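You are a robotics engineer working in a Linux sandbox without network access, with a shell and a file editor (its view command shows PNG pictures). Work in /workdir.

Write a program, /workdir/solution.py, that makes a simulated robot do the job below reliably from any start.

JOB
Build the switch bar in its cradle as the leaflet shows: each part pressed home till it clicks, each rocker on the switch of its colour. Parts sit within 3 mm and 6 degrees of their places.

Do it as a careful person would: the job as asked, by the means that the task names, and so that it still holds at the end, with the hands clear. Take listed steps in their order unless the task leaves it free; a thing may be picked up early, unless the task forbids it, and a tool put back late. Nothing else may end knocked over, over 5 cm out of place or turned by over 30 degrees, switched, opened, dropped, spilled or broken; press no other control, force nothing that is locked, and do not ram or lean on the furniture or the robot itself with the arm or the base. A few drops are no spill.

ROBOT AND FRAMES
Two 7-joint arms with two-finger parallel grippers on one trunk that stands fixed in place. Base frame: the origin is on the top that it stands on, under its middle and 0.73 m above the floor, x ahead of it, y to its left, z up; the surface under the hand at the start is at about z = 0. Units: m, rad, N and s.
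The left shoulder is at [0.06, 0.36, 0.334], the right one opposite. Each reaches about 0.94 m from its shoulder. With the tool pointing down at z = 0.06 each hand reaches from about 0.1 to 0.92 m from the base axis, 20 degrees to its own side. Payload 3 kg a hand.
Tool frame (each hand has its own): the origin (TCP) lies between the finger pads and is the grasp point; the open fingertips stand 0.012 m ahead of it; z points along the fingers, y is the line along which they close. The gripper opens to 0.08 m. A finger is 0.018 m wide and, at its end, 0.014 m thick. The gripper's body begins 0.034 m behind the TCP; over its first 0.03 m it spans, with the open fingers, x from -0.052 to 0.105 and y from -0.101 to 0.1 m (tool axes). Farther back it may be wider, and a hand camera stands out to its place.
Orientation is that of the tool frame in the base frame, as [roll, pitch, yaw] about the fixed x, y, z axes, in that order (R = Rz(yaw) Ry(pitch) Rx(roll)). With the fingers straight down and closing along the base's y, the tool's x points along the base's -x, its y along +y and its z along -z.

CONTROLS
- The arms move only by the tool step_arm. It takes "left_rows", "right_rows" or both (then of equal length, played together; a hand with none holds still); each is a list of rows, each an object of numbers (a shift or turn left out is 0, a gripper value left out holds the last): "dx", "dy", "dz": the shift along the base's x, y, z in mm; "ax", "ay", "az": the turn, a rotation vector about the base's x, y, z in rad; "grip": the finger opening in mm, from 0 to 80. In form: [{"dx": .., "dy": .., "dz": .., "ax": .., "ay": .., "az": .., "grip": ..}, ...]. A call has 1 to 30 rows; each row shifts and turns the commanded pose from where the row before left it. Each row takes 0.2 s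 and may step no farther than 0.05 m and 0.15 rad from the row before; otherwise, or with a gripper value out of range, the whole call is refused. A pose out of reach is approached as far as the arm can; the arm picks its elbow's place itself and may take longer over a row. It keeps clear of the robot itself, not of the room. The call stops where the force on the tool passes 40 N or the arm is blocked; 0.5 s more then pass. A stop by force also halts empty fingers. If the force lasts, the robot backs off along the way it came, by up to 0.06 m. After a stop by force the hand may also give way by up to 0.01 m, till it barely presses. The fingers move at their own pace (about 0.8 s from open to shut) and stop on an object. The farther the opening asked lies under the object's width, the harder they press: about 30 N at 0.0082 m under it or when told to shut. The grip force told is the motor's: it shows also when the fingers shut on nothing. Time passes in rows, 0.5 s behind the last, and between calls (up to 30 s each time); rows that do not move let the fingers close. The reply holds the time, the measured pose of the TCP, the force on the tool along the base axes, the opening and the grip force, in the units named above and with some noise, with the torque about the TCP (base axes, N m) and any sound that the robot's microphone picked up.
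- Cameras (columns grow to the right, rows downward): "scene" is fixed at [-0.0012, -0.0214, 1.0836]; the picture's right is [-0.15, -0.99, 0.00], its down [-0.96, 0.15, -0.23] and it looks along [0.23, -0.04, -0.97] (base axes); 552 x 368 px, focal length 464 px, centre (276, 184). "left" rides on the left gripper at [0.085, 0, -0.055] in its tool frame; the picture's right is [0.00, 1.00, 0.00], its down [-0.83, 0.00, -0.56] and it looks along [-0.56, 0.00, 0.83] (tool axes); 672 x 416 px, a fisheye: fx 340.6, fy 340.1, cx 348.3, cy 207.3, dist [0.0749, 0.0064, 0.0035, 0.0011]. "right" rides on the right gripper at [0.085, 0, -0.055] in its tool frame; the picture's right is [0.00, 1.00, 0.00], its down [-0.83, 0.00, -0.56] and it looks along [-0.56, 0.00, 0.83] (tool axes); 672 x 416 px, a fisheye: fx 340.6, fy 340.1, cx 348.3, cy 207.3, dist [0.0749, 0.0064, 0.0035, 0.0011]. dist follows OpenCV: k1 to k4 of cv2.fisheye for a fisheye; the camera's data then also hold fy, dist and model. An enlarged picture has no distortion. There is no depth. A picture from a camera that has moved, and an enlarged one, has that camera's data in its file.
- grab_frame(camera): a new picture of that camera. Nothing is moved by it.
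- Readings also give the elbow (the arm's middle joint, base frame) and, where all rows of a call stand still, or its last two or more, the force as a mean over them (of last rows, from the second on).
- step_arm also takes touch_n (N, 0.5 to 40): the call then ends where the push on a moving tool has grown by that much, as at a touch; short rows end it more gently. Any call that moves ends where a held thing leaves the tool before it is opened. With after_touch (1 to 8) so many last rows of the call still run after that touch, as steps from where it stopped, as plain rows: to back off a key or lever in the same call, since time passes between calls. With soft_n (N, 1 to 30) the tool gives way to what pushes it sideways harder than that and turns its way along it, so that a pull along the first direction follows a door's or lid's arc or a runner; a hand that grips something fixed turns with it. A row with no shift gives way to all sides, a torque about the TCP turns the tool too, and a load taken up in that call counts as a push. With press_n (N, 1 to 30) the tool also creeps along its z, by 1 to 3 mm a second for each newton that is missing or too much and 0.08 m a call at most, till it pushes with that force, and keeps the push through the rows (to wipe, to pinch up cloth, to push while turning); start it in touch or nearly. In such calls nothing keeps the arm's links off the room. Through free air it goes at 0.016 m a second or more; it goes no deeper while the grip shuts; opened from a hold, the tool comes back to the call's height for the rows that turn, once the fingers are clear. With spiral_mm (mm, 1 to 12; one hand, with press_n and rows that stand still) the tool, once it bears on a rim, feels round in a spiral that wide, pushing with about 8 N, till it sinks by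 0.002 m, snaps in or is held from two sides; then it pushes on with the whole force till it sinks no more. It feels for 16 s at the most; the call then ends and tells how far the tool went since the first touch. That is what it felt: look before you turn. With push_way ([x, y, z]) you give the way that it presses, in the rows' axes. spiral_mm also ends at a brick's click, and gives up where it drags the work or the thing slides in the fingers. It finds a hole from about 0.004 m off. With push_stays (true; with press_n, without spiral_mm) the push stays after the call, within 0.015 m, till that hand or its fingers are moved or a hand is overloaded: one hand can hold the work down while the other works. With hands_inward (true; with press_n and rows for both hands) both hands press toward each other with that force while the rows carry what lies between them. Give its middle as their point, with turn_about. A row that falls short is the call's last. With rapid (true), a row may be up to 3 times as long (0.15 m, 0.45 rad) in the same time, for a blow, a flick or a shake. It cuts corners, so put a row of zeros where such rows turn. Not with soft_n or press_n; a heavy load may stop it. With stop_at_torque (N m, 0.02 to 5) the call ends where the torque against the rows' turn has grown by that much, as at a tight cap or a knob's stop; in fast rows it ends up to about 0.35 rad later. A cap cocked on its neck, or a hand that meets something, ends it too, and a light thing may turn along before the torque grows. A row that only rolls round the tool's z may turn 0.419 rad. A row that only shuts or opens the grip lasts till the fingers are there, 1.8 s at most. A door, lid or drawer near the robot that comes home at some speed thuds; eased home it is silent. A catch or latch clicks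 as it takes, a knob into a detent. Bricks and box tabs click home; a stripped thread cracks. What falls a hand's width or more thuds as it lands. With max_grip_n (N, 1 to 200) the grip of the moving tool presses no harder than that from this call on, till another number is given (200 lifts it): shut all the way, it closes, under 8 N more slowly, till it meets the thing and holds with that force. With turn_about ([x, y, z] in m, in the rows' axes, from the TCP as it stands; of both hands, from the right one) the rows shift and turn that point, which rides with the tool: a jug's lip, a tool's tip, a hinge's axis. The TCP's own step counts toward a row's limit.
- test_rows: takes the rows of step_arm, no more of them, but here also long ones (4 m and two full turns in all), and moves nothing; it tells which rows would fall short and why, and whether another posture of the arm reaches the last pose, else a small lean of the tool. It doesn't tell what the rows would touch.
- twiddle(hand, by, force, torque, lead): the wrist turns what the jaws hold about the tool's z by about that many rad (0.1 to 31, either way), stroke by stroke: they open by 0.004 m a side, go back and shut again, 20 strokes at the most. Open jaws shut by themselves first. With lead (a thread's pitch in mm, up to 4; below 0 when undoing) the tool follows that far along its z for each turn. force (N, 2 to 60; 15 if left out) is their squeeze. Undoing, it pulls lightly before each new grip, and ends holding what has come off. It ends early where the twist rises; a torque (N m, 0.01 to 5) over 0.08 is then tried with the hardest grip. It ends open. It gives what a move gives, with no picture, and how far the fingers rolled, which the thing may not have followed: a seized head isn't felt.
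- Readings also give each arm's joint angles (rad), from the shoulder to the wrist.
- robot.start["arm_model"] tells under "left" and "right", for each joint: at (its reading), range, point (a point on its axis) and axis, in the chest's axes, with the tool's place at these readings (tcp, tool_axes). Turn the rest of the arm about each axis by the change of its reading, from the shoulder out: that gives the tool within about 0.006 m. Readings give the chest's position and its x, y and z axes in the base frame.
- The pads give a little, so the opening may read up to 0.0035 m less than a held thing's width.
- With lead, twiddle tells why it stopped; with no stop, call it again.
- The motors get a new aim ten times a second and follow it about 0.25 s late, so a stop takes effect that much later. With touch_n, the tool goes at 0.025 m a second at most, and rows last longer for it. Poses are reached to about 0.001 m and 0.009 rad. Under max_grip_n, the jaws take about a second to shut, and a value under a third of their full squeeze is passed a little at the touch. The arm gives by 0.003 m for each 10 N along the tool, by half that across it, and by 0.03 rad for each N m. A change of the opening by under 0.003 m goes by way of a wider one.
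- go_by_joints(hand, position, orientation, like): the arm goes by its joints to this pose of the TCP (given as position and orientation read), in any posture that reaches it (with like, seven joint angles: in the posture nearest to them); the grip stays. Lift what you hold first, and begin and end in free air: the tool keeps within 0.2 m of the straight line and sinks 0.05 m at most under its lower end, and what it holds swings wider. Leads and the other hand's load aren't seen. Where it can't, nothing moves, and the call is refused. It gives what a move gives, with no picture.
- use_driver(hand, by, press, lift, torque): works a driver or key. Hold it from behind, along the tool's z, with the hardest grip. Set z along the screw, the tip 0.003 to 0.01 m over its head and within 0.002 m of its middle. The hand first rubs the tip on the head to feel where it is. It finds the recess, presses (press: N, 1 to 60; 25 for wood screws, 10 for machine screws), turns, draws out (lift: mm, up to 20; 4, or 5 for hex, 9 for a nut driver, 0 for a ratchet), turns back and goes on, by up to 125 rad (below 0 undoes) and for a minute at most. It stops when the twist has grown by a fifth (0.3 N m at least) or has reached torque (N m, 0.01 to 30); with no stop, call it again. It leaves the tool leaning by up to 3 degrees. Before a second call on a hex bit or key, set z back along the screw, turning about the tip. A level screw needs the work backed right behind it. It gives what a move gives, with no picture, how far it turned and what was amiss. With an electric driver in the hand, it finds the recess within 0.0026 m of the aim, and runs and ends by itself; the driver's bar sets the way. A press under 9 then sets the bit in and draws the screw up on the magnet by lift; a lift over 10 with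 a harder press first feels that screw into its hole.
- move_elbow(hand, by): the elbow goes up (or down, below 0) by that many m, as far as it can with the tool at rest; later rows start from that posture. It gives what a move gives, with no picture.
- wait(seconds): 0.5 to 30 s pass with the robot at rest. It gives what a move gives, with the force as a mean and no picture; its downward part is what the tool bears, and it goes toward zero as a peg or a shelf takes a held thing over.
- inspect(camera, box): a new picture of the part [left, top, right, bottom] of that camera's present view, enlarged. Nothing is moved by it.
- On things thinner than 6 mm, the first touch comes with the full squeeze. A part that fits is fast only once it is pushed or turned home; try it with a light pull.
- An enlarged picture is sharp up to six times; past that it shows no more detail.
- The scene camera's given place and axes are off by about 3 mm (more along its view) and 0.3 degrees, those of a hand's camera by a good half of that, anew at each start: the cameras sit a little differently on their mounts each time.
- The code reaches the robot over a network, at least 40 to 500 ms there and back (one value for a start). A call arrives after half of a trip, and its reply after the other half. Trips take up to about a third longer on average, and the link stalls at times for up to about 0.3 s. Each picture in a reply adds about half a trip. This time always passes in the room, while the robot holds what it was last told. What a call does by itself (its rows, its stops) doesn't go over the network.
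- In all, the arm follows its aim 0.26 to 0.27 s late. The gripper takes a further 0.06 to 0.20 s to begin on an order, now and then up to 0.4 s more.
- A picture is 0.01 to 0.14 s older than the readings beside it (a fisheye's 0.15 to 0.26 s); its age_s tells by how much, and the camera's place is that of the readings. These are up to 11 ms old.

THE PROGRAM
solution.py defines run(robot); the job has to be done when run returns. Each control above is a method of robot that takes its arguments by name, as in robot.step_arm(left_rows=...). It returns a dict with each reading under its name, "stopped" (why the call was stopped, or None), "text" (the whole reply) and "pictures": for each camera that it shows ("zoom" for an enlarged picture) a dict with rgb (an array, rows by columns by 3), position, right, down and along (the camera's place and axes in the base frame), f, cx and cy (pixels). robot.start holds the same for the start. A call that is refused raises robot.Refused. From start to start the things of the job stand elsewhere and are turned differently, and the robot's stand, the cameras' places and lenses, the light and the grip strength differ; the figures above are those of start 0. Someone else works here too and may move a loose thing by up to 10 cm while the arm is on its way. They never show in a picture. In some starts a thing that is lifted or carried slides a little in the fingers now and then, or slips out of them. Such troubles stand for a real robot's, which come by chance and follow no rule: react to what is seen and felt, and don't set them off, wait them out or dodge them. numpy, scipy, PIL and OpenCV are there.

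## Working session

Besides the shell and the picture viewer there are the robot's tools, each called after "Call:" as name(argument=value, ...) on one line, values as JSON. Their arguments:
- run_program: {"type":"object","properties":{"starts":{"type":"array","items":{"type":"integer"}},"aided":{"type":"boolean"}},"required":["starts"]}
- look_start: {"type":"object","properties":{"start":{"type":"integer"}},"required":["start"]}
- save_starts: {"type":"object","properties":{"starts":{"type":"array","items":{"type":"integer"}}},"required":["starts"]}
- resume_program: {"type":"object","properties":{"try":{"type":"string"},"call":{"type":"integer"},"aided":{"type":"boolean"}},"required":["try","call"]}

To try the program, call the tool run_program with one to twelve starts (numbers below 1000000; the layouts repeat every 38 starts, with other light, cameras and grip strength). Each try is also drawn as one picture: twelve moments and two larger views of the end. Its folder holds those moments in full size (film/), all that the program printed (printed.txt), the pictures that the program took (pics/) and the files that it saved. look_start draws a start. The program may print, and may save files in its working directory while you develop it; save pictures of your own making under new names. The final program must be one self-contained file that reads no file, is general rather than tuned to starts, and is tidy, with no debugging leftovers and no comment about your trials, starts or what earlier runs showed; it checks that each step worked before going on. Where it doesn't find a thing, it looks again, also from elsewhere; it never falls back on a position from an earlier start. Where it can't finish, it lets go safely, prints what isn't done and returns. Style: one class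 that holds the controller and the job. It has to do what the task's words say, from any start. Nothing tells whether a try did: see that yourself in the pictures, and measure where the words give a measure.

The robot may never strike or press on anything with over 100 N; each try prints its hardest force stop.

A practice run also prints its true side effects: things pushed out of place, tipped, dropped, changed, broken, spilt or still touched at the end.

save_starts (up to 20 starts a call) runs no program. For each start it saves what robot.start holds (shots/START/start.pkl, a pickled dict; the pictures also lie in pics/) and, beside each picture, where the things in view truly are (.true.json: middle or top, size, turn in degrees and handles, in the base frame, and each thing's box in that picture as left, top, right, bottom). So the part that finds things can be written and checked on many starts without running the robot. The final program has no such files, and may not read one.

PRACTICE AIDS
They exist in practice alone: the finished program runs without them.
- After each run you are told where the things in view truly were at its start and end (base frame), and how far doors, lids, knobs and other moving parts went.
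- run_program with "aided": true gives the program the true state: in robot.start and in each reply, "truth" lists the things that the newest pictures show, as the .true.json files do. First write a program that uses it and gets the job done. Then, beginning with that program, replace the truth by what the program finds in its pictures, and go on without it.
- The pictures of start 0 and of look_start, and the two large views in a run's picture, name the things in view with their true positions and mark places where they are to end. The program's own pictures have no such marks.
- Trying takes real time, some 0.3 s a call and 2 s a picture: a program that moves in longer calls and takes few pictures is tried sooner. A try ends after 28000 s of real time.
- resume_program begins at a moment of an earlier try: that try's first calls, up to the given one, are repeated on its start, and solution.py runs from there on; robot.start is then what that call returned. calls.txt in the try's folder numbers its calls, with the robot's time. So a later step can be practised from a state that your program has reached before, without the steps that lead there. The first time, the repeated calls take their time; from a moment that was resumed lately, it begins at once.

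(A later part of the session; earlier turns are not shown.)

Call:
run_program(starts=[163,164,165,166,167,168,169,170,171,172,173,176], aided=true)

```text
start 163: the program ran to its end; ended at 732 s after 419 calls; force stops 0; side effects: none; picture: runs/059_start163/film.png
truly, at the start (base frame, m): grey back box middle [0.322, 0.163, 0.013], turned -71.0 degrees; red terminal strip middle [0.131, -0.135, 0.008], turned 65.0 degrees; blue terminal strip middle [0.258, -0.372, 0.008], turned -76.0 degrees; black grid middle [0.44, 0.1, 0.015], turned -90.0 degrees; black pilot module middle [0.075, 0.13, 0.014], turned 134.0 degrees; red switch module middle [0.347, -0.11, 0.013], turned 111.0 degrees; blue switch module middle [0.223, 0.144, 0.013], turned -72.0 degrees; grey dimmer module middle [0.076, -0.013, 0.014], turned 0.0 degrees; white outlet module middle [0.13, 0.095, 0.011], turned 21.0 degrees; white outlet module middle [0.332, -0.004, 0.011], turned 109.0 degrees; white face plate middle [0.44, -0.12, 0.015], turned -90.0 degrees; orange lens middle [0.461, -0.246, 0.007], turned 121.0 degrees; red rocker middle [0.181, -0.046, 0.006], turned -55.0 degrees; blue rocker middle [0.295, -0.183, 0.006], turned 44.0 degrees; cream dimmer knob middle [0.33, -0.058, 0.008], turned 54.0 degrees; switch bar leaflet middle [0.593, 0.014, 0.133], turned -91.0 degrees
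truly, at the end (base frame, m): grey back box middle [0.245, -0.009, 0.021], turned -90.0 degrees; black grid middle [0.245, -0.009, 0.034], turned -90.0 degrees; black pilot module middle [0.245, 0.051, 0.043], turned 89.0 degrees; red switch module middle [0.246, 0.027, 0.042], turned 90.0 degrees; blue switch module middle [0.246, 0.003, 0.042], turned -90.0 degrees; grey dimmer module middle [0.246, -0.021, 0.043], turned -90.0 degrees; white outlet module middle [0.246, -0.045, 0.04], turned -90.0 degrees; white outlet module middle [0.246, -0.069, 0.04], turned 90.0 degrees; white face plate middle [0.245, -0.009, 0.043], turned -90.0 degrees; orange lens middle [0.245, 0.05, 0.057], turned -149.0 degrees; red rocker middle [0.246, 0.027, 0.056], turned 90.0 degrees; blue rocker middle [0.246, 0.003, 0.056], turned 91.0 degrees; cream dimmer knob middle [0.246, -0.021, 0.058], turned 130.0 degrees; yellow bulb middle [0.385, 0.61, 0.041], turned -90.0 degrees; yellow fuse middle [0.37, 0.525, 0.014], turned -90.0 degrees; wooden lamp base middle [0.255, 0.57, 0.017], turned -90.0 degrees
The switch bar is built.
blue strip:reloc blue strip:gone blue strip:joints blue strip:JOINTS? blue strip:joints blue strip:JOINTS? blue strip:reloc blue strip:joints red rocker:reloc

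start 164: the program ran to its end; ended at 799 s after 427 calls; force stops 0; side effects: none; picture: runs/059_start164/film.png
truly, at the start (base frame, m): grey back box middle [0.397, -0.076, 0.013], turned 98.0 degrees; red terminal strip middle [0.089, -0.208, 0.008], turned 30.0 degrees; blue terminal strip middle [0.431, -0.224, 0.008], turned 94.0 degrees; black grid middle [0.49, 0.05, 0.015], turned -90.0 degrees; black pilot module middle [0.323, 0.142, 0.014], turned -62.0 degrees; red switch module middle [0.396, 0.094, 0.013], turned 12.0 degrees; blue switch module middle [0.057, 0.205, 0.013], turned -84.0 degrees; grey dimmer module middle [0.12, 0.064, 0.014], turned -65.0 degrees; white outlet module middle [0.231, 0.071, 0.011], turned -48.0 degrees; white outlet module middle [0.175, -0.092, 0.011], turned -159.0 degrees; white face plate middle [0.49, -0.17, 0.015], turned -90.0 degrees; orange lens middle [0.106, -0.066, 0.007], turned 113.0 degrees; red rocker middle [0.173, -0.215, 0.006], turned 165.0 degrees; blue rocker middle [0.366, -0.314, 0.006], turned -153.0 degrees; cream dimmer knob middle [0.267, -0.26, 0.008], turned 130.0 degrees; switch bar leaflet middle [0.638, -0.036, 0.133], turned -90.0 degrees
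truly, at the end (base frame, m): grey back box middle [0.295, -0.06, 0.021], turned -90.0 degrees; blue terminal strip middle [0.295, -0.1, 0.019], turned 90.0 degrees; black grid middle [0.295, -0.06, 0.034], turned -90.0 degrees; black pilot module middle [0.294, 0.0, 0.043], turned -90.0 degrees; red switch module middle [0.295, -0.024, 0.042], turned -89.0 degrees; blue switch module middle [0.295, -0.048, 0.042], turned -90.0 degrees; grey dimmer module middle [0.295, -0.072, 0.043], turned -90.0 degrees; white outlet module middle [0.295, -0.12, 0.04], turned -90.0 degrees; white outlet module middle [0.296, -0.096, 0.04], turned -90.0 degrees; white face plate middle [0.295, -0.06, 0.043], turned -90.0 degrees; orange lens middle [0.294, 0.0, 0.057], turned -141.0 degrees; red rocker middle [0.295, -0.024, 0.056], turned 91.0 degrees; blue rocker middle [0.295, -0.048, 0.056], turned -90.0 degrees; cream dimmer knob middle [0.295, -0.072, 0.058], turned -169.0 degrees; yellow bulb middle [0.435, 0.56, 0.041], turned -90.0 degrees; wooden lamp base middle [0.305, 0.52, 0.017], turned -90.0 degrees
The switch bar is built.
red strip:reach red strip:reloc red strip:reach red strip:reach red strip:joints pilot:gone dimmer:reloc red rocker:reloc

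start 165: the program ran to its end; ended at 721 s after 369 calls; force stops 0; side effects: none; picture: runs/059_start165/film.png
truly, at the start (base frame, m): grey back box middle [0.397, 0.053, 0.013], turned -87.0 degrees; red terminal strip middle [0.485, -0.24, 0.008], turned 11.0 degrees; blue terminal strip middle [0.157, 0.101, 0.008], turned 171.0 degrees; black grid middle [0.492, 0.161, 0.015], turned -90.0 degrees; black pilot module middle [0.232, 0.049, 0.014], turned 171.0 degrees; blue switch module middle [0.515, 0.313, 0.013], turned 43.0 degrees; grey dimmer module middle [0.418, 0.245, 0.014], turned 86.0 degrees; white outlet module middle [0.163, 0.296, 0.011], turned -135.0 degrees; white outlet module middle [0.367, 0.174, 0.011], turned 94.0 degrees; white face plate middle [0.493, -0.059, 0.015], turned -90.0 degrees; orange lens middle [0.227, -0.271, 0.007], turned -159.0 degrees; red rocker middle [0.205, -0.019, 0.006], turned 55.0 degrees; blue rocker middle [0.212, -0.192, 0.006], turned 62.0 degrees; cream dimmer knob middle [0.389, -0.168, 0.008], turned 85.0 degrees; switch bar leaflet middle [0.645, -0.061, 0.133], turned -91.0 degrees; clear fuse guard middle [0.48, 0.52, 0.011], turned -90.0 degrees
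truly, at the end (base frame, m): grey back box middle [0.294, 0.041, 0.021], turned -90.0 degrees; red terminal strip middle [0.294, 0.081, 0.019], turned 90.0 degrees; blue terminal strip middle [0.294, 0.001, 0.019], turned 90.0 degrees; black grid middle [0.294, 0.041, 0.034], turned -90.0 degrees; black pilot module middle [0.295, 0.101, 0.043], turned 90.0 degrees; red switch module middle [0.295, 0.077, 0.042], turned 89.0 degrees; blue switch module middle [0.295, 0.053, 0.042], turned -90.0 degrees; grey dimmer module middle [0.295, 0.029, 0.043], turned 90.0 degrees; white outlet module middle [0.294, -0.019, 0.04], turned -90.0 degrees; white outlet module middle [0.295, 0.005, 0.04], turned 90.0 degrees; white face plate middle [0.294, 0.041, 0.043], turned -90.0 degrees; orange lens middle [0.295, 0.101, 0.057], turned -100.0 degrees; red rocker middle [0.295, 0.077, 0.056], turned 90.0 degrees; blue rocker middle [0.295, 0.053, 0.056], turned 90.0 degrees; cream dimmer knob middle [0.295, 0.029, 0.058], turned 174.0 degrees; yellow bulb middle [0.435, 0.66, 0.041], turned -90.0 degrees
The switch bar is built.
second outlet:reloc second outlet:reach blue rocker:joints

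start 166: the program ran to its end; ended at 620 s after 362 calls; force stops 0; side effects: none; picture: runs/059_start166/film.png
truly, at the start (base frame, m): grey back box middle [0.398, -0.108, 0.013], turned -82.0 degrees; red terminal strip middle [0.413, -0.309, 0.008], turned -147.0 degrees; blue terminal strip middle [0.471, -0.452, 0.008], turned -165.0 degrees; black grid middle [0.49, 0.0, 0.015], turned -90.0 degrees; black pilot module middle [0.435, 0.113, 0.014], turned 2.0 degrees; red switch module middle [0.208, -0.122, 0.013], turned -48.0 degrees; blue switch module middle [0.236, 0.103, 0.013], turned 116.0 degrees; grey dimmer module middle [0.204, -0.051, 0.014], turned -161.0 degrees; white outlet module middle [0.315, 0.065, 0.011], turned -31.0 degrees; white outlet module middle [0.396, 0.028, 0.011], turned -55.0 degrees; white face plate middle [0.49, -0.22, 0.015], turned -90.0 degrees; orange lens middle [0.355, -0.246, 0.007], turned -34.0 degrees; red rocker middle [0.131, -0.104, 0.006], turned -169.0 degrees; blue rocker middle [0.19, -0.37, 0.006], turned 17.0 degrees; cream dimmer knob middle [0.282, -0.266, 0.008], turned -98.0 degrees; switch bar leaflet middle [0.635, -0.101, 0.133], turned -90.0 degrees
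truly, at the end (base frame, m): grey back box middle [0.295, -0.11, 0.021], turned -90.0 degrees; red terminal strip middle [0.295, -0.07, 0.019], turned -90.0 degrees; blue terminal strip middle [0.295, -0.15, 0.019], turned -90.0 degrees; black grid middle [0.295, -0.11, 0.034], turned -90.0 degrees; black pilot module middle [0.296, -0.05, 0.043], turned -90.0 degrees; red switch module middle [0.296, -0.074, 0.042], turned -90.0 degrees; blue switch module middle [0.296, -0.098, 0.042], turned 90.0 degrees; grey dimmer module middle [0.295, -0.122, 0.043], turned -90.0 degrees; white outlet module middle [0.295, -0.147, 0.04], turned -91.0 degrees; white outlet module middle [0.295, -0.171, 0.04], turned -90.0 degrees; white face plate middle [0.295, -0.11, 0.043], turned -90.0 degrees; orange lens middle [0.296, -0.05, 0.057], turned -65.0 degrees; red rocker middle [0.296, -0.075, 0.056], turned -90.0 degrees; blue rocker middle [0.296, -0.098, 0.056], turned 89.0 degrees; cream dimmer knob middle [0.295, -0.122, 0.058], turned -54.0 degrees; yellow bulb middle [0.435, 0.51, 0.041], turned -90.0 degrees
The switch bar is built.
grid:joints blue rocker:reloc

start 167: the program ran to its end; ended at 600 s after 347 calls; force stops 0; side effects: none; picture: runs/059_start167/film.png
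truly, at the start (base frame, m): grey back box middle [0.395, 0.023, 0.013], turned -84.0 degrees; red terminal strip middle [0.515, -0.281, 0.008], turned -164.0 degrees; blue terminal strip middle [0.211, -0.052, 0.008], turned -154.0 degrees; black grid middle [0.484, 0.077, 0.015], turned -89.0 degrees; black pilot module middle [0.378, 0.17, 0.014], turned -128.0 degrees; grey dimmer module middle [0.17, 0.243, 0.014], turned 136.0 degrees; white outlet module middle [0.467, 0.236, 0.011], turned -120.0 degrees; white outlet module middle [0.254, 0.225, 0.011], turned -106.0 degrees; white face plate middle [0.488, -0.143, 0.015], turned -89.0 degrees; orange lens middle [0.41, -0.188, 0.007], turned 123.0 degrees; red rocker middle [0.465, -0.367, 0.006], turned 42.0 degrees; blue rocker middle [0.37, -0.147, 0.006], turned 103.0 degrees; cream dimmer knob middle [0.266, -0.229, 0.008], turned -86.0 degrees; switch bar leaflet middle [0.636, -0.01, 0.133], turned -90.0 degrees; black skirt ring middle [0.405, 0.365, 0.014], turned -90.0 degrees; brass lamp shell middle [0.405, 0.295, 0.013], turned -90.0 degrees
truly, at the end (base frame, m): grey back box middle [0.295, -0.01, 0.021], turned -90.0 degrees; red terminal strip middle [0.295, 0.03, 0.019], turned -90.0 degrees; black grid middle [0.295, -0.01, 0.034], turned -90.0 degrees; black pilot module middle [0.295, 0.05, 0.043], turned -90.0 degrees; red switch module middle [0.295, 0.026, 0.042], turned -90.0 degrees; blue switch module middle [0.295, 0.002, 0.042], turned -90.0 degrees; grey dimmer module middle [0.295, -0.022, 0.043], turned 90.0 degrees; white outlet module middle [0.295, -0.069, 0.04], turned -90.0 degrees; white outlet module middle [0.295, -0.046, 0.04], turned -91.0 degrees; white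 face plate middle [0.295, -0.01, 0.043], turned -90.0 degrees; orange lens middle [0.295, 0.05, 0.057], turned 18.0 degrees; red rocker middle [0.295, 0.026, 0.056], turned 90.0 degrees; blue rocker middle [0.295, 0.003, 0.056], turned 89.0 degrees; cream dimmer knob middle [0.295, -0.022, 0.058], turned 4.0 degrees; yellow bulb middle [0.435, 0.61, 0.041], turned -90.0 degrees; wooden lamp base middle [0.305, 0.57, 0.017], turned -90.0 degrees
The switch bar is built.
red strip:slid1 face plate:pull

start 168: the program ran to its end; ended at 697 s after 388 calls; force stops 0; side effects: none; picture: runs/059_start168/film.png
truly, at the start (base frame, m): grey back box middle [0.345, -0.069, 0.013], turned -96.0 degrees; red terminal strip middle [0.131, 0.028, 0.008], turned 25.0 degrees; blue terminal strip middle [0.301, -0.328, 0.008], turned -146.0 degrees; black grid middle [0.44, 0.05, 0.015], turned -90.0 degrees; black pilot module middle [0.112, 0.204, 0.014], turned -135.0 degrees; red switch module middle [0.258, 0.111, 0.013], turned -84.0 degrees; blue switch module middle [0.348, 0.109, 0.013], turned 3.0 degrees; grey dimmer module middle [0.139, -0.028, 0.014], turned -97.0 degrees; white outlet module middle [0.094, 0.089, 0.011], turned 106.0 degrees; white outlet module middle [0.425, 0.195, 0.011], turned 130.0 degrees; white face plate middle [0.44, -0.17, 0.015], turned -90.0 degrees; orange lens middle [0.292, -0.44, 0.007], turned 179.0 degrees; red rocker middle [0.146, -0.11, 0.006], turned 69.0 degrees; blue rocker middle [0.054, -0.146, 0.006], turned -124.0 degrees; cream dimmer knob middle [0.272, 0.156, 0.008], turned 154.0 degrees; switch bar leaflet middle [0.589, -0.068, 0.133], turned -90.0 degrees
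truly, at the end (base frame, m): grey back box middle [0.245, -0.06, 0.021], turned -90.0 degrees; red terminal strip middle [0.245, -0.02, 0.019], turned -90.0 degrees; blue terminal strip middle [0.245, -0.1, 0.019], turned -90.0 degrees; black grid middle [0.245, -0.06, 0.034], turned -90.0 degrees; black pilot module middle [0.245, 0.0, 0.043], turned 90.0 degrees; red switch module middle [0.245, -0.024, 0.042], turned -90.0 degrees; blue switch module middle [0.245, -0.048, 0.042], turned -90.0 degrees; grey dimmer module middle [0.246, -0.072, 0.043], turned -90.0 degrees; white outlet module middle [0.245, -0.12, 0.04], turned 90.0 degrees; white outlet module middle [0.245, -0.096, 0.04], turned 90.0 degrees; white face plate middle [0.245, -0.06, 0.043], turned -90.0 degrees; orange lens middle [0.245, 0.0, 0.057], turned -161.0 degrees; red rocker middle [0.245, -0.024, 0.056], turned 90.0 degrees; blue rocker middle [0.245, -0.048, 0.056], turned -90.0 degrees; cream dimmer knob middle [0.246, -0.072, 0.058], turned 168.0 degrees; yellow bulb middle [0.385, 0.56, 0.041], turned -90.0 degrees
The switch bar is built.
pilot:reloc lens:slid1 lens:pull lens:pull lens:pull

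start 169: the program ran to its end; ended at 767 s after 380 calls; force stops 0; side effects: none; picture: runs/059_start169/film.png
truly, at the start (base frame, m): grey back box middle [0.399, -0.149, 0.013], turned -91.0 degrees; red terminal strip middle [0.324, -0.33, 0.008], turned 73.0 degrees; blue terminal strip middle [0.185, -0.055, 0.008], turned -65.0 degrees; black grid middle [0.485, -0.023, 0.015], turned -92.0 degrees; black pilot module middle [0.513, 0.205, 0.014], turned 111.0 degrees; red switch module middle [0.223, 0.028, 0.013], turned -10.0 degrees; blue switch module middle [0.156, -0.144, 0.013], turned 151.0 degrees; grey dimmer module middle [0.133, 0.159, 0.014], turned 115.0 degrees; white outlet module middle [0.404, 0.111, 0.011], turned 68.0 degrees; white outlet module middle [0.305, 0.107, 0.011], turned 56.0 degrees; white face plate middle [0.479, -0.243, 0.015], turned -92.0 degrees; orange lens middle [0.287, -0.422, 0.007], turned -32.0 degrees; red rocker middle [0.212, -0.327, 0.006], turned -60.0 degrees; blue rocker middle [0.444, -0.455, 0.006], turned -125.0 degrees; cream dimmer knob middle [0.175, -0.201, 0.008], turned -78.0 degrees; switch bar leaflet middle [0.645, -0.096, 0.133], turned -89.0 degrees
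truly, at the end (base frame, m): grey back box middle [0.295, -0.109, 0.021], turned -90.0 degrees; red terminal strip middle [0.295, -0.069, 0.019], turned 90.0 degrees; black grid middle [0.295, -0.109, 0.034], turned -90.0 degrees; black pilot module middle [0.296, -0.049, 0.043], turned 90.0 degrees; red switch module middle [0.296, -0.073, 0.042], turned 90.0 degrees; blue switch module middle [0.296, -0.097, 0.042], turned 90.0 degrees; grey dimmer module middle [0.295, -0.121, 0.043], turned 90.0 degrees; white outlet module middle [0.295, -0.169, 0.04], turned 90.0 degrees; white outlet module middle [0.295, -0.146, 0.04], turned -90.0 degrees; white face plate middle [0.295, -0.109, 0.043], turned -91.0 degrees; orange lens middle [0.296, -0.05, 0.057], turned -62.0 degrees; red rocker middle [0.296, -0.073, 0.056], turned -90.0 degrees; blue rocker middle [0.296, -0.097, 0.056], turned 90.0 degrees; cream dimmer knob middle [0.295, -0.121, 0.058], turned -48.0 degrees; yellow bulb middle [0.435, 0.51, 0.041], turned -90.0 degrees; bulb stand middle [0.435, 0.57, 0.01], turned -90.0 degrees
The switch bar is built.
red switch:slid2 first outlet:joints second outlet:reach second outlet:joints red rocker:reloc red rocker:reach

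start 170: the program ran to its end; ended at 1066 s after 700 calls; force stops 0; side effects: none; picture: runs/059_start170/film.png
truly, at the start (base frame, m): grey back box middle [0.178, 0.039, 0.013], turned -85.0 degrees; red terminal strip middle [0.171, -0.308, 0.008], turned -100.0 degrees; blue terminal strip middle [0.228, -0.489, 0.008], turned -121.0 degrees; black grid middle [0.482, -0.07, 0.015], turned -90.0 degrees; black pilot module middle [0.41, -0.059, 0.014], turned 124.0 degrees; red switch module middle [0.29, -0.03, 0.013], turned -37.0 degrees; blue switch module middle [0.163, -0.14, 0.013], turned 69.0 degrees; grey dimmer module middle [0.208, -0.2, 0.014], turned 169.0 degrees; white outlet module middle [0.399, 0.036, 0.011], turned -71.0 degrees; white outlet module middle [0.487, 0.135, 0.011], turned -37.0 degrees; white face plate middle [0.483, -0.29, 0.015], turned -90.0 degrees; orange lens middle [0.382, -0.117, 0.007], turned 97.0 degrees; red rocker middle [0.392, -0.269, 0.006], turned 79.0 degrees; blue rocker middle [0.509, -0.437, 0.006], turned 62.0 degrees; cream dimmer knob middle [0.367, -0.346, 0.008], turned -122.0 degrees; switch bar leaflet middle [0.644, -0.207, 0.133], turned -89.0 degrees
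truly, at the end (base frame, m): grey back box middle [0.295, -0.21, 0.021], turned -90.0 degrees; black grid middle [0.295, -0.21, 0.034], turned -90.0 degrees; black pilot module middle [0.295, -0.15, 0.043], turned 90.0 degrees; red switch module middle [0.295, -0.174, 0.042], turned -90.0 degrees; blue switch module middle [0.295, -0.198, 0.042], turned 90.0 degrees; grey dimmer module middle [0.295, -0.222, 0.043], turned 90.0 degrees; white outlet module middle [0.295, -0.246, 0.04], turned -90.0 degrees; white outlet module middle [0.295, -0.27, 0.04], turned -90.0 degrees; white face plate middle [0.295, -0.21, 0.043], turned -90.0 degrees; orange lens middle [0.295, -0.15, 0.057], turned 142.0 degrees; red rocker middle [0.295, -0.174, 0.056], turned -90.0 degrees; blue rocker middle [0.295, -0.198, 0.056], turned -90.0 degrees; cream dimmer knob middle [0.295, -0.222, 0.058], turned -121.0 degrees; cream holder foot middle [0.335, 0.615, 0.012], turned -90.0 degrees; cream holder foot middle [0.26, 0.615, 0.012], turned -90.0 degrees; yellow bulb middle [0.435, 0.41, 0.041], turned -90.0 degrees
The switch bar is built.
red strip:reloc blue strip:joints blue strip:joints blue strip:free blue strip:free blue strip:free blue strip:JOINTS? blue strip:JOINTS? blue strip:reach blue strip:reach blue strip:free blue strip:free blue strip:joints pilot:gone red rocker:reloc

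start 171: the program ran to its end; ended at 908 s after 466 calls; force stops 0; side effects: none; picture: runs/059_start171/film.png
truly, at the start (base frame, m): grey back box middle [0.397, -0.13, 0.013], turned -101.0 degrees; red terminal strip middle [0.176, -0.049, 0.008], turned 177.0 degrees; blue terminal strip middle [0.393, -0.373, 0.008], turned 106.0 degrees; black grid middle [0.499, -0.039, 0.015], turned -92.0 degrees; black pilot module middle [0.156, 0.023, 0.014], turned -13.0 degrees; red switch module middle [0.183, -0.195, 0.013], turned 36.0 degrees; blue switch module middle [0.583, 0.157, 0.013], turned 36.0 degrees; grey dimmer module middle [0.457, 0.124, 0.014], turned -35.0 degrees; white outlet module middle [0.33, 0.088, 0.011], turned 58.0 degrees; white outlet module middle [0.375, 0.032, 0.011], turned -138.0 degrees; white face plate middle [0.491, -0.259, 0.015], turned -92.0 degrees; orange lens middle [0.238, -0.136, 0.007], turned 95.0 degrees; red rocker middle [0.203, 0.018, 0.006], turned 4.0 degrees; blue rocker middle [0.318, -0.41, 0.006], turned -112.0 degrees; switch bar leaflet middle [0.647, -0.096, 0.133], turned -90.0 degrees; frame rest middle [0.495, -0.149, 0.005], turned -92.0 degrees
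truly, at the end (base frame, m): grey back box middle [0.294, -0.11, 0.021], turned -90.0 degrees; black grid middle [0.294, -0.11, 0.034], turned -90.0 degrees; black pilot module middle [0.295, -0.05, 0.043], turned 90.0 degrees; red switch module middle [0.295, -0.074, 0.042], turned 90.0 degrees; blue switch module middle [0.295, -0.098, 0.042], turned 90.0 degrees; grey dimmer module middle [0.295, -0.123, 0.043], turned -90.0 degrees; white outlet module middle [0.295, -0.146, 0.04], turned 90.0 degrees; white outlet module middle [0.295, -0.17, 0.04], turned -90.0 degrees; white face plate middle [0.294, -0.11, 0.043], turned -90.0 degrees; orange lens middle [0.295, -0.05, 0.057], turned 3.0 degrees; red rocker middle [0.295, -0.074, 0.056], turned 90.0 degrees; blue rocker middle [0.295, -0.098, 0.056], turned -90.0 degrees; cream dimmer knob middle [0.295, -0.123, 0.058], turned -174.0 degrees; yellow bulb middle [0.435, 0.51, 0.041], turned -90.0 degrees; bulb stand middle [0.435, 0.57, 0.01], turned -90.0 degrees; cream holder foot middle [0.335, 0.715, 0.012], turned -90.0 degrees
The switch bar is built.
back box:miss back box:gone blue switch:reloc lens:badgrip knob:reloc knob:free knob:free knob:free knob:joints knob:reach

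start 172: the program ran to its end; ended at 688 s after 365 calls; force stops 0; side effects: none; picture: runs/059_start172/film.png
truly, at the start (base frame, m): grey back box middle [0.395, 0.073, 0.013], turned -96.0 degrees; red terminal strip middle [0.17, -0.168, 0.008], turned 133.0 degrees; blue terminal strip middle [0.4, -0.108, 0.008], turned 59.0 degrees; black grid middle [0.481, 0.164, 0.015], turned -89.0 degrees; black pilot module middle [0.334, 0.266, 0.014], turned -115.0 degrees; red switch module middle [0.491, 0.348, 0.013], turned -45.0 degrees; blue switch module middle [0.179, 0.083, 0.013], turned 78.0 degrees; grey dimmer module middle [0.245, 0.248, 0.014], turned -153.0 degrees; white outlet module middle [0.389, 0.29, 0.011], turned -11.0 degrees; white face plate middle [0.485, -0.056, 0.015], turned -89.0 degrees; orange lens middle [0.208, 0.021, 0.007], turned -99.0 degrees; red rocker middle [0.313, -0.082, 0.006], turned -55.0 degrees; blue rocker middle [0.38, -0.206, 0.006], turned 45.0 degrees; cream dimmer knob middle [0.188, 0.133, 0.008], turned -37.0 degrees; switch bar leaflet middle [0.636, 0.09, 0.133], turned -90.0 degrees; brass lamp shell middle [0.405, 0.395, 0.013], turned -90.0 degrees
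truly, at the end (base frame, m): grey back box middle [0.294, 0.09, 0.021], turned -90.0 degrees; blue terminal strip middle [0.294, 0.05, 0.019], turned 90.0 degrees; black grid middle [0.294, 0.09, 0.034], turned -90.0 degrees; black pilot module middle [0.295, 0.15, 0.043], turned -90.0 degrees; red switch module middle [0.295, 0.126, 0.042], turned -90.0 degrees; blue switch module middle [0.294, 0.102, 0.042], turned 90.0 degrees; grey dimmer module middle [0.294, 0.078, 0.043], turned -90.0 degrees; white outlet module middle [0.295, 0.03, 0.04], turned -90.0 degrees; white outlet module middle [0.295, 0.054, 0.04], turned 89.0 degrees; white face plate middle [0.294, 0.09, 0.043], turned -90.0 degrees; orange lens middle [0.295, 0.15, 0.057], turned 170.0 degrees; red rocker middle [0.295, 0.126, 0.056], turned -91.0 degrees; blue rocker middle [0.294, 0.102, 0.056], turned 90.0 degrees; cream dimmer knob middle [0.294, 0.078, 0.058], turned 22.0 degrees; yellow bulb middle [0.435, 0.71, 0.041], turned -90.0 degrees; wooden lamp base middle [0.305, 0.67, 0.017], turned -90.0 degrees
The switch bar is built.
blue strip:joints

start 173: the program ran to its end; ended at 676 s after 372 calls; force stops 0; side effects: none; picture: runs/059_start173/film.png
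truly, at the start (base frame, m): grey back box middle [0.389, -0.063, 0.013], turned -94.0 degrees; red terminal strip middle [0.361, -0.311, 0.008], turned 66.0 degrees; blue terminal strip middle [0.142, -0.019, 0.008], turned 35.0 degrees; black grid middle [0.484, 0.036, 0.015], turned -89.0 degrees; black pilot module middle [0.206, -0.018, 0.014], turned -157.0 degrees; red switch module middle [0.144, 0.13, 0.013], turned 79.0 degrees; blue switch module middle [0.15, 0.197, 0.013], turned -124.0 degrees; grey dimmer module middle [0.34, 0.094, 0.014], turned -29.0 degrees; white outlet module middle [0.479, 0.206, 0.011], turned -8.0 degrees; white outlet module middle [0.167, 0.045, 0.011], turned 179.0 degrees; white face plate middle [0.489, -0.184, 0.015], turned -89.0 degrees; red rocker middle [0.203, -0.264, 0.006], turned -141.0 degrees; blue rocker middle [0.155, -0.232, 0.006], turned -19.0 degrees; cream dimmer knob middle [0.358, -0.203, 0.008], turned 140.0 degrees; switch bar leaflet middle [0.643, -0.047, 0.133], turned -91.0 degrees; frame rest middle [0.486, -0.074, 0.005], turned -89.0 degrees
truly, at the end (base frame, m): grey back box middle [0.295, -0.06, 0.021], turned -90.0 degrees; black grid middle [0.295, -0.06, 0.034], turned -90.0 degrees; black pilot module middle [0.296, 0.0, 0.043], turned 90.0 degrees; red switch module middle [0.296, -0.024, 0.042], turned 90.0 degrees; blue switch module middle [0.296, -0.048, 0.042], turned 90.0 degrees; grey dimmer module middle [0.296, -0.072, 0.043], turned -90.0 degrees; white outlet module middle [0.296, -0.12, 0.04], turned -91.0 degrees; white outlet module middle [0.295, -0.096, 0.04], turned 90.0 degrees; white face plate middle [0.295, -0.06, 0.043], turned -90.0 degrees; orange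 lens middle [0.296, 0.0, 0.057], turned 166.0 degrees; red rocker middle [0.296, -0.024, 0.056], turned -90.0 degrees; blue rocker middle [0.296, -0.048, 0.056], turned -90.0 degrees; cream dimmer knob middle [0.296, -0.072, 0.058], turned 124.0 degrees; yellow bulb middle [0.435, 0.56, 0.041], turned -90.0 degrees; wooden lamp base middle [0.305, 0.52, 0.017], turned -90.0 degrees; nightlight middle [0.268, -0.679, 0.01], turned -93.0 degrees
The switch bar is built.
blue switch:reloc blue rocker:reloc

start 176: the program ran to its end; ended at 669 s after 366 calls; force stops 0; side effects: none; picture: runs/059_start176/film.png
truly, at the start (base frame, m): grey back box middle [0.158, -0.108, 0.013], turned -110.0 degrees; red terminal strip middle [0.377, -0.134, 0.008], turned 123.0 degrees; blue terminal strip middle [0.392, 0.035, 0.008], turned -82.0 degrees; black grid middle [0.487, 0.115, 0.015], turned -90.0 degrees; black pilot module middle [0.247, 0.247, 0.014], turned -23.0 degrees; red switch module middle [0.21, 0.339, 0.013], turned 118.0 degrees; blue switch module middle [0.393, 0.144, 0.013], turned -40.0 degrees; grey dimmer module middle [0.158, 0.046, 0.014], turned -138.0 degrees; white outlet module middle [0.182, 0.166, 0.011], turned -68.0 degrees; white outlet module middle [0.264, -0.058, 0.011], turned -176.0 degrees; white face plate middle [0.485, -0.105, 0.015], turned -90.0 degrees; orange lens middle [0.404, 0.221, 0.007], turned -122.0 degrees; red rocker middle [0.255, -0.131, 0.006], turned -23.0 degrees; blue rocker middle [0.309, -0.081, 0.006], turned 145.0 degrees; cream dimmer knob middle [0.413, -0.063, 0.008], turned 128.0 degrees; switch bar leaflet middle [0.639, 0.106, 0.133], turned -90.0 degrees
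truly, at the end (base frame, m): grey back box middle [0.295, 0.09, 0.021], turned -90.0 degrees; red terminal strip middle [0.295, 0.13, 0.019], turned 90.0 degrees; blue terminal strip middle [0.295, 0.05, 0.019], turned -91.0 degrees; black grid middle [0.295, 0.09, 0.034], turned -90.0 degrees; black pilot module middle [0.296, 0.15, 0.043], turned -90.0 degrees; red switch module middle [0.296, 0.126, 0.042], turned 90.0 degrees; blue switch module middle [0.296, 0.102, 0.042], turned -90.0 degrees; grey dimmer module middle [0.296, 0.078, 0.043], turned 90.0 degrees; white outlet module middle [0.296, 0.03, 0.04], turned -90.0 degrees; white outlet module middle [0.296, 0.054, 0.04], turned 90.0 degrees; white face plate middle [0.295, 0.09, 0.043], turned -90.0 degrees; orange lens middle [0.296, 0.15, 0.057], turned 133.0 degrees; red rocker middle [0.296, 0.126, 0.056], turned 90.0 degrees; blue rocker middle [0.296, 0.102, 0.056], turned 90.0 degrees; cream dimmer knob middle [0.296, 0.078, 0.058], turned 172.0 degrees; yellow bulb middle [0.435, 0.71, 0.041], turned -90.0 degrees
The switch bar is built.
blue strip:joints red switch:reloc
```

```bash
cd /workdir; sed -n '/== lens/,/== red rocker/p' runs/059_start168/log.txt | grep -v '^   test' | cut -c1-170; sed -n '/== face plate/,/== lens/p' runs/059_start167/log.txt | grep -v '^   test' | cut -c1-170;  sed -n '/== face plate/,/== lens/p' runs/058_start161/log.txt | grep -v '^   test' | cut -c1-170
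```

```text
== lens t 523.2
 plan t=523.2 right seats=True cost 3 strain 3 pitch 8 roll 0 w16 open 28 at [ 293.  -441.2    0. ] tests 0 cpu 2
 hover v60 True [-0.1  0.7  0.   0.   0.   0. ]
 take True w 14.5 [-1.6 -0.   0.7 -0.2 -0.1 -0.2]
 grip v61 [ 1.9 -0.2 -0.7  0.2  0.1  0. ] bias [-0.1  0.   0.1  0.   0.1  0. ] agree 1.00
 slid v62 [-3.6 -0.   1.1 -0.  -4.5  0. ] w 14.3
  ## EVENT slid1
    {'touch_n': 5} 7 True [-0.7 -0.1 15.7 -0.  -0.2  0.2] F [-0.4, 0.0, 0.1] 
    {'touch_n': 7} 20 False [ 0.9 -0.2 -0.5 -0.  -0.4  0.2] F [-0.8, 2.6, 3.3] 
    {'press_n': 13} 4 True [ 1.2 -0.4 -1.1 -0.  -0.5  0.2] F [-0.8, 0.5, 12.6] 
    nudge [-0.5 -0.2  0.5] F [-0.5, 1.8, 3.3] w 14.3
    nudge [ 0.  -0.2  2.4] F [0.0, 3.9, -0.9] w 14.3
    pull False [0.1, 2.94, 0.45]
  ## EVENT pull
    {'press_n': 19} 4 True [ 1.3 -0.1 -1.4 -0.1 -0.4  0.2] F [0.0, -0.8, 15.6] 
    nudge [-0.4 -0.3  0.5] F [1.1, 1.9, 5.0] w 14.3
    nudge [ 0.  -0.3  2.3] F [0.9, 3.3, 0.2] w 14.3
    pull False [0.79, 3.41, -0.13]
  ## EVENT pull
    {'press_n': 25} 4 True [ 1.3  0.2 -2.1 -0.1 -0.2  0.1] F [0.1, -3.2, 23.3] 
    nudge [ 0.1 -1.3  0.8] F [0.4, 3.7, 4.5] w 14.3
    nudge [ 0.1 -0.1  2.5] F [0.1, 3.8, -0.1] w 14.3
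    pull False [0.44, 2.99, 0.04]
  ## EVENT pull
 slid v63 [-0.7  0.  -0.  -0.   1.7 -0. ] w 14.3
    {'touch_n': 5} 4 True [-0.6  1.  16.6 -0.1  0.1 -0.1] F [-0.5, -0.5, -0.5] 
    {'touch_n': 7} 21 False [ 0.5  0.2 -1.4 -0.1 -0.2 -0.1] F [1.2, 2.7, 2.7] 
   ! 581.8 ['heard: snap']
    {'press_n': 13} 4 True [ 1.2 -0.2 -2.4 -0.1 -0.3 -0.2] F [-0.8, 1.4, 13.1] click
    nudge [-0.2  0.1  0.3] F [3.3, 4.2, 0.7] w 14.3
    open [ 0.  -1.1  0.2] F [1.1, 0.5, 0.9] w 25.2
 home True
 bar v64 [0.65, 0.52, -0.14] 0.89
== red rocker t 588.1
== face plate t 412.7
 plan t=412.7 right seats=True cost 5 strain 0 pitch 0 roll 0 w58 open 80 at [ 488.6 -144.1   10. ] tests 0 cpu 0
 hover v55 True [ 0.9 -0.   0.   0.   0.  -0.1]
 take True w 57.2 [-1.1 -0.  -0.4 -0.2  0.2 -0.1]
 grip v56 [ 1.6 -0.9  0.5  0.2 -0.2 -0.5] bias [ 0.1  0.  -0.3  0.6  0.  -0. ] agree 0.89
 slid v57 [-0.1 -0.2  1.2  2.1 -0.1  0.2] w 57.2
    {'touch_n': 5} 5 True [-0.1  0.6 16.6 -0.3  0.1  0.1] F [0.5, 0.4, 0.4] 
    {'touch_n': 16} 20 False [ 0.7  0.1  1.8  0.3 -0.2  0.1] F [0.8, -1.0, 2.4] 
    {'press_n': 13} 4 True [ 0.8  0.3  1.6  0.5 -0.2  0.1] F [2.7, -1.7, 14.6] 
    nudge [-0.1  0.2  1.2] F [0.0, 0.0, 0.6] w 57.2
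    nudge [ 0.1 -1.2  4.4] F [-0.6, 0.9, 0.1] w 57.2
    pull False [0.01, 0.14, -0.28]
  ## EVENT pull
   ! 443.8 ['heard: snap']
    {'press_n': 19} 4 True [0.4 1.1 1.1 1.  0.1 0.2] F [-2.2, -3.9, 19.7] click
    nudge [-0.3 -1.   1. ] F [-1.2, 3.1, -2.8] w 57.0
    open [ 0.  -0.1  0.9] F [-0.1, 0.5, -0.5] w 68.0
 home True
 bar v58 [0.3, -0.0, 0.02] 0.82
== lens t 450.2
== face plate t 460.6
 plan t=460.6 left seats=True cost 3 strain 0 pitch 0 roll 0 w58 open 80 at [ 490.3 -220.4   10. ] tests 0 cpu 0
 hover v56 True [0.3 0.5 0.  0.  0.  0. ]
 take True w 57.4 [-0.   0.5  1.5 -0.1  0.  -0.1]
 grip v57 [ 0.1  1.1 -1.2  0.1  0.  -0.1] bias [ 0.1  0.1 -0.3 -0.4  0.2  0.1] agree 1.00
 slid v58 [-0.  -0.   0.1 -0.1  0.  -0. ] w 57.4
    {'touch_n': 5} 6 True [-0.1 -0.8 15.3 -0.1 -0.  -0.1] F [0.4, 0.2, -0.7] 
    {'touch_n': 16} 20 False [-0.7 -0.1  1.3 -0.1 -0.  -0.2] F [-0.6, 0.4, 2.4] 
   ! 485.4 ['heard: snap']
    {'press_n': 13} 4 True [-0.8  0.1  0.5  0.  -0.  -0.1] F [-3.9, 2.4, 12.1] click
   ! 486.7 ['heard: pop']
  ## EVENT POP
    nudge [0.1 0.2 0.5] F [-1.1, -2.3, 5.0] w 57.5
    nudge [0.1 1.3 2.4] F [0.1, 0.1, -0.8] w 57.5
    pull False [0.01, -0.48, -0.32]
  ## EVENT pull
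   ! 491.8 ['heard: snap']
    {'press_n': 19} 4 True [-0.3  0.1  0.2  0.   0.1 -0.2] F [-2.6, 5.6, 17.9] click
    nudge [-0.3  0.2  0.1] F [-0.3, -1.9, 4.6] w 57.5
    open [-0.4  2.1 -2.8] F [0.3, 0.1, 0.3] w 67.5
 home True
 bar v59 [-0.44, -0.09, 0.07] 0.75
== lens t 498.4
```

```bash
cd /workdir && cat src/a_head.py src/b_shapes.py src/f_map.py src/i_run.py
```

```text
"""Builds the switch bar in its cradle. Lengths are in mm and angles in rad; poses are 4 x 4 matrices."""
import contextlib
import functools
import itertools
import re
from types import SimpleNamespace as Record

import cv2
import numpy as np
from scipy import ndimage
from scipy.optimize import least_squares, linear_sum_assignment
from scipy.spatial import ConvexHull
from scipy.spatial.transform import Rotation

X, Y, Z = np.eye(3)
DEG = np.pi / 180


# ---------------------------------------------------------------- poses

def frame(x=0.0, y=0.0, z=0.0, yaw=0.0):
    c, s = np.cos(yaw), np.sin(yaw)
    return np.array([[c, -s, 0, x], [s, c, 0, y], [0, 0, 1, z], [0, 0, 0, 1.0]])


def turn(vector, about=(0, 0, 0)):
    pose = np.eye(4)
    pose[:3, :3] = Rotation.from_rotvec(vector).as_matrix()
    pose[:3, 3] = about - pose[:3, :3] @ about
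    return pose


def inverse(pose):
    return np.linalg.inv(pose)


def apply(pose, points):
    return np.asarray(points) @ pose[:3, :3].T + pose[:3, 3]


def rotation_between(a, b):
    return Rotation.from_matrix(b[:3, :3] @ a[:3, :3].T).as_rotvec()


def heading(pose):
    return np.arctan2(pose[1, 0], pose[0, 0])


def wrap(angle, period=2 * np.pi):
    return (angle + period / 2) % period - period / 2


def unit(vectors):
    return vectors / np.maximum(np.linalg.norm(vectors, axis=-1, keepdims=True), 1e-9)


def ramp(value, zero, one):
    return np.clip((value - zero) / (one - zero), 0, 1)


# ---------------------------------------------------------------- shapes
# A shape has convex hulls, boxes that hide what lies behind them, and points along its edges. An edge point is a
# row of: the centre of its rounding, its direction, the normals of its two faces, and the rounding's radius.

def shape(edges=(), boxes=(), hulls=()):
    return Record(edges=np.reshape(edges, (-1, 13)), boxes=np.reshape(boxes, (-1, 2, 3)), hulls=list(hulls))


def join(*shapes):
    return shape(np.vstack([s.edges for s in shapes]), np.vstack([s.boxes for s in shapes]),
                 [hull for s in shapes for hull in s.hulls])


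def moved(body, pose):
    """The shape at a pose that is turned by whole right angles."""
    edges = body.edges.copy()
    edges[:, :12] = (edges[:, :12].reshape(-1, 4, 3) @ pose[:3, :3].T).reshape(-1, 12)
    edges[:, :3] += pose[:3, 3]
    return shape(edges, np.sort(apply(pose, body.boxes), axis=1), [apply(pose, hull) for hull in body.hulls])


def line(start, end, normal, other, rounding):
    start, end = np.asarray(start, float), np.asarray(end, float)
    length = np.linalg.norm(end - start)
    count = int(1.7 * np.sqrt(length))
    steps = np.linspace(1.2, length - 1.2, count) / length if length > 3.3 else []
    core = start - rounding * (normal + other)
    return [[*(core + t * (end - start)), *unit(end - start), *normal, *other, rounding] for t in steps]


def solid(x, y, z):
    """A box without edges to look for; each side is a range, or half a size about zero."""
    ranges = np.array([sorted(r) if np.ndim(r) else (-r, r) for r in (x, y, z)], float)
    return shape(boxes=ranges.T, hulls=[np.array(list(itertools.product(*ranges)))])


def frame_edges(x, y, z, rounding=0.6, keep=lambda normal, other: True):
    box, edges = solid(x, y, z).boxes[0], []
    for along, i, j in itertools.product(range(3), (0, 1), (0, 1)):
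        a, b = (along + 1) % 3, (along + 2) % 3
        ends = box.copy()
        ends[:, a], ends[:, b] = box[i, a], box[j, b]
        normal, other = np.eye(3)[a] * (2 * i - 1), np.eye(3)[b] * (2 * j - 1)
        if keep(normal, other):
            edges += line(*ends, normal, other, rounding)
    return shape(edges)


def block(x, y, z, rounding=0.6):
    return join(solid(x, y, z), frame_edges(x, y, z, rounding))


def outline(x, y, z):
    """A rectangle drawn on a face that looks up."""
    corners = solid(x, y, (z, z)).hulls[0][[0, 2, 6, 4, 0]]
    return shape([point for a, b in zip(corners, corners[1:]) for point in line(a, b, Z, Z, 0)])


def circle(count):
    angles = np.arange(count) * 2 * np.pi / count
    return np.c_[np.cos(angles), np.sin(angles), 0 * angles]


def spot(x, y, z, radius):
    return shape([[*(radius * r + (x, y, z)), *np.cross(Z, r), *Z, *Z, 0] for r in circle(14)])


def cylinder(radius, bottom, top, rounding=0.6):
    edges, rim = [], circle(int(4 * np.sqrt(radius)) * 2)
    for height, up, r in ((top, Z, rounding), (bottom, -Z, 0.4)):
        edges += [[*((radius - r) * n + height * Z - r * up), *np.cross(Z, n), *n, *up, r] for n in rim]
    for a, b in itertools.product((X, -X), (Y, -Y)):
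        corner = radius * (a + b)
        edges += line(corner + bottom * Z, corner + (top - rounding) * Z, a, b, radius)
    rings = ((radius, bottom), (radius, top - rounding), (radius - 0.3 * rounding, top - 0.3 * rounding),
             (radius - rounding, top))
    core = solid(0.68 * radius, 0.68 * radius, (bottom, top - 0.4 * rounding))
    return shape(edges, core.boxes, [np.vstack([r * rim + z * Z for r, z in rings])])


def underside(*drawings):
    return moved(join(*drawings), turn(np.pi * X))


def walls(x, y, inner_x, inner_y, z):
    return join(*[solid((s * inner_x, s * x), y, z) for s in (-1, 1)],
                *[solid(x, (s * inner_y, s * y), z) for s in (-1, 1)])



# ---------------------------------------------------------------- a map of heights, with a cell for each mm

MAP_CORNER, MAP_CELLS = np.array([-120, -700]), (900, 1400)
LOOSE_HEIGHT, LEAFLET_HEIGHT, LEAFLET_SLOPE = 30, 270, np.tan(62 * DEG)


def height_map(things):
    heights = np.zeros(MAP_CELLS, np.float32)
    for hull in sorted((apply(pose, h) for body, pose in things for h in body.hulls), key=lambda h: h[:, 2].max()):
        cells = np.rint((hull[:, :2] - MAP_CORNER)[:, ::-1] * 16).astype(np.int32)
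        cv2.fillConvexPoly(heights, cv2.convexHull(cells), float(hull[:, 2].max()), shift=4)
    return heights


def heights_under(heights, points):
    cells = np.clip(np.rint(points[..., :2] - MAP_CORNER).astype(int), 0, np.array(MAP_CELLS) - 1)
    return heights[cells[..., 0], cells[..., 1]]


def overlap(heights, points, pose):
    """How far the deepest of the points lies under the map's surface."""
    world = apply(pose, points)
    return (heights_under(heights, world) - world[:, 2]).max()


def clutter_map(views, known):
    """The heights of all that isn't bare table or a known thing. What runs on far away is taken for a leaflet."""
    seen = np.zeros(MAP_CELLS + (2,), np.uint8)
    for view in views:
        explained = grown(np.max([silhouette(view, *thing) for thing in known], 0), 4 * view.focal / view.camera[2, 3])
        layers = np.dstack([(view.maps["bare"] > 0.5) | explained, view.free]) * view.free[..., None]
        pixels = np.array([[0, 0], [0, 600], [600, 600], [600, 0]], np.float32)
        cells = np.float32(on_level(view, pixels, 0)[:, 1::-1] - MAP_CORNER[::-1])
        seen |= cv2.warpPerspective(layers, cv2.getPerspectiveTransform(pixels, cells), MAP_CELLS[::-1],
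                                    flags=cv2.INTER_NEAREST)
    bare, shown = seen[..., 0], seen[..., 1]
    patches, _ = ndimage.label(1 - grown(1 - bare, 3))
    other = grown(1 - grown(np.uint8(patches == np.bincount(patches[patches > 0]).argmax()), 6), 3)
    rows = np.arange(MAP_CELLS[0])[:, None]
    since = np.maximum.accumulate(np.where(other, -1, rows))
    until = np.minimum.accumulate(np.where(other, MAP_CELLS[0], rows)[::-1])[::-1]
    leaflet = (since > 0) & (until - since > 120) & (np.take_along_axis(shown, np.minimum(since + 15, rows[-1]), 0) > 0)
    leaflet = cv2.morphologyEx(np.uint8(leaflet), cv2.MORPH_OPEN, np.ones((1, 31), np.uint8))
    slope = np.minimum((rows - since) * LEAFLET_SLOPE, LEAFLET_HEIGHT)
    return (other * np.where(leaflet, slope, LOOSE_HEIGHT)).astype(np.float32)


def run(robot):
    SwitchBarBuilder(robot).build()
```

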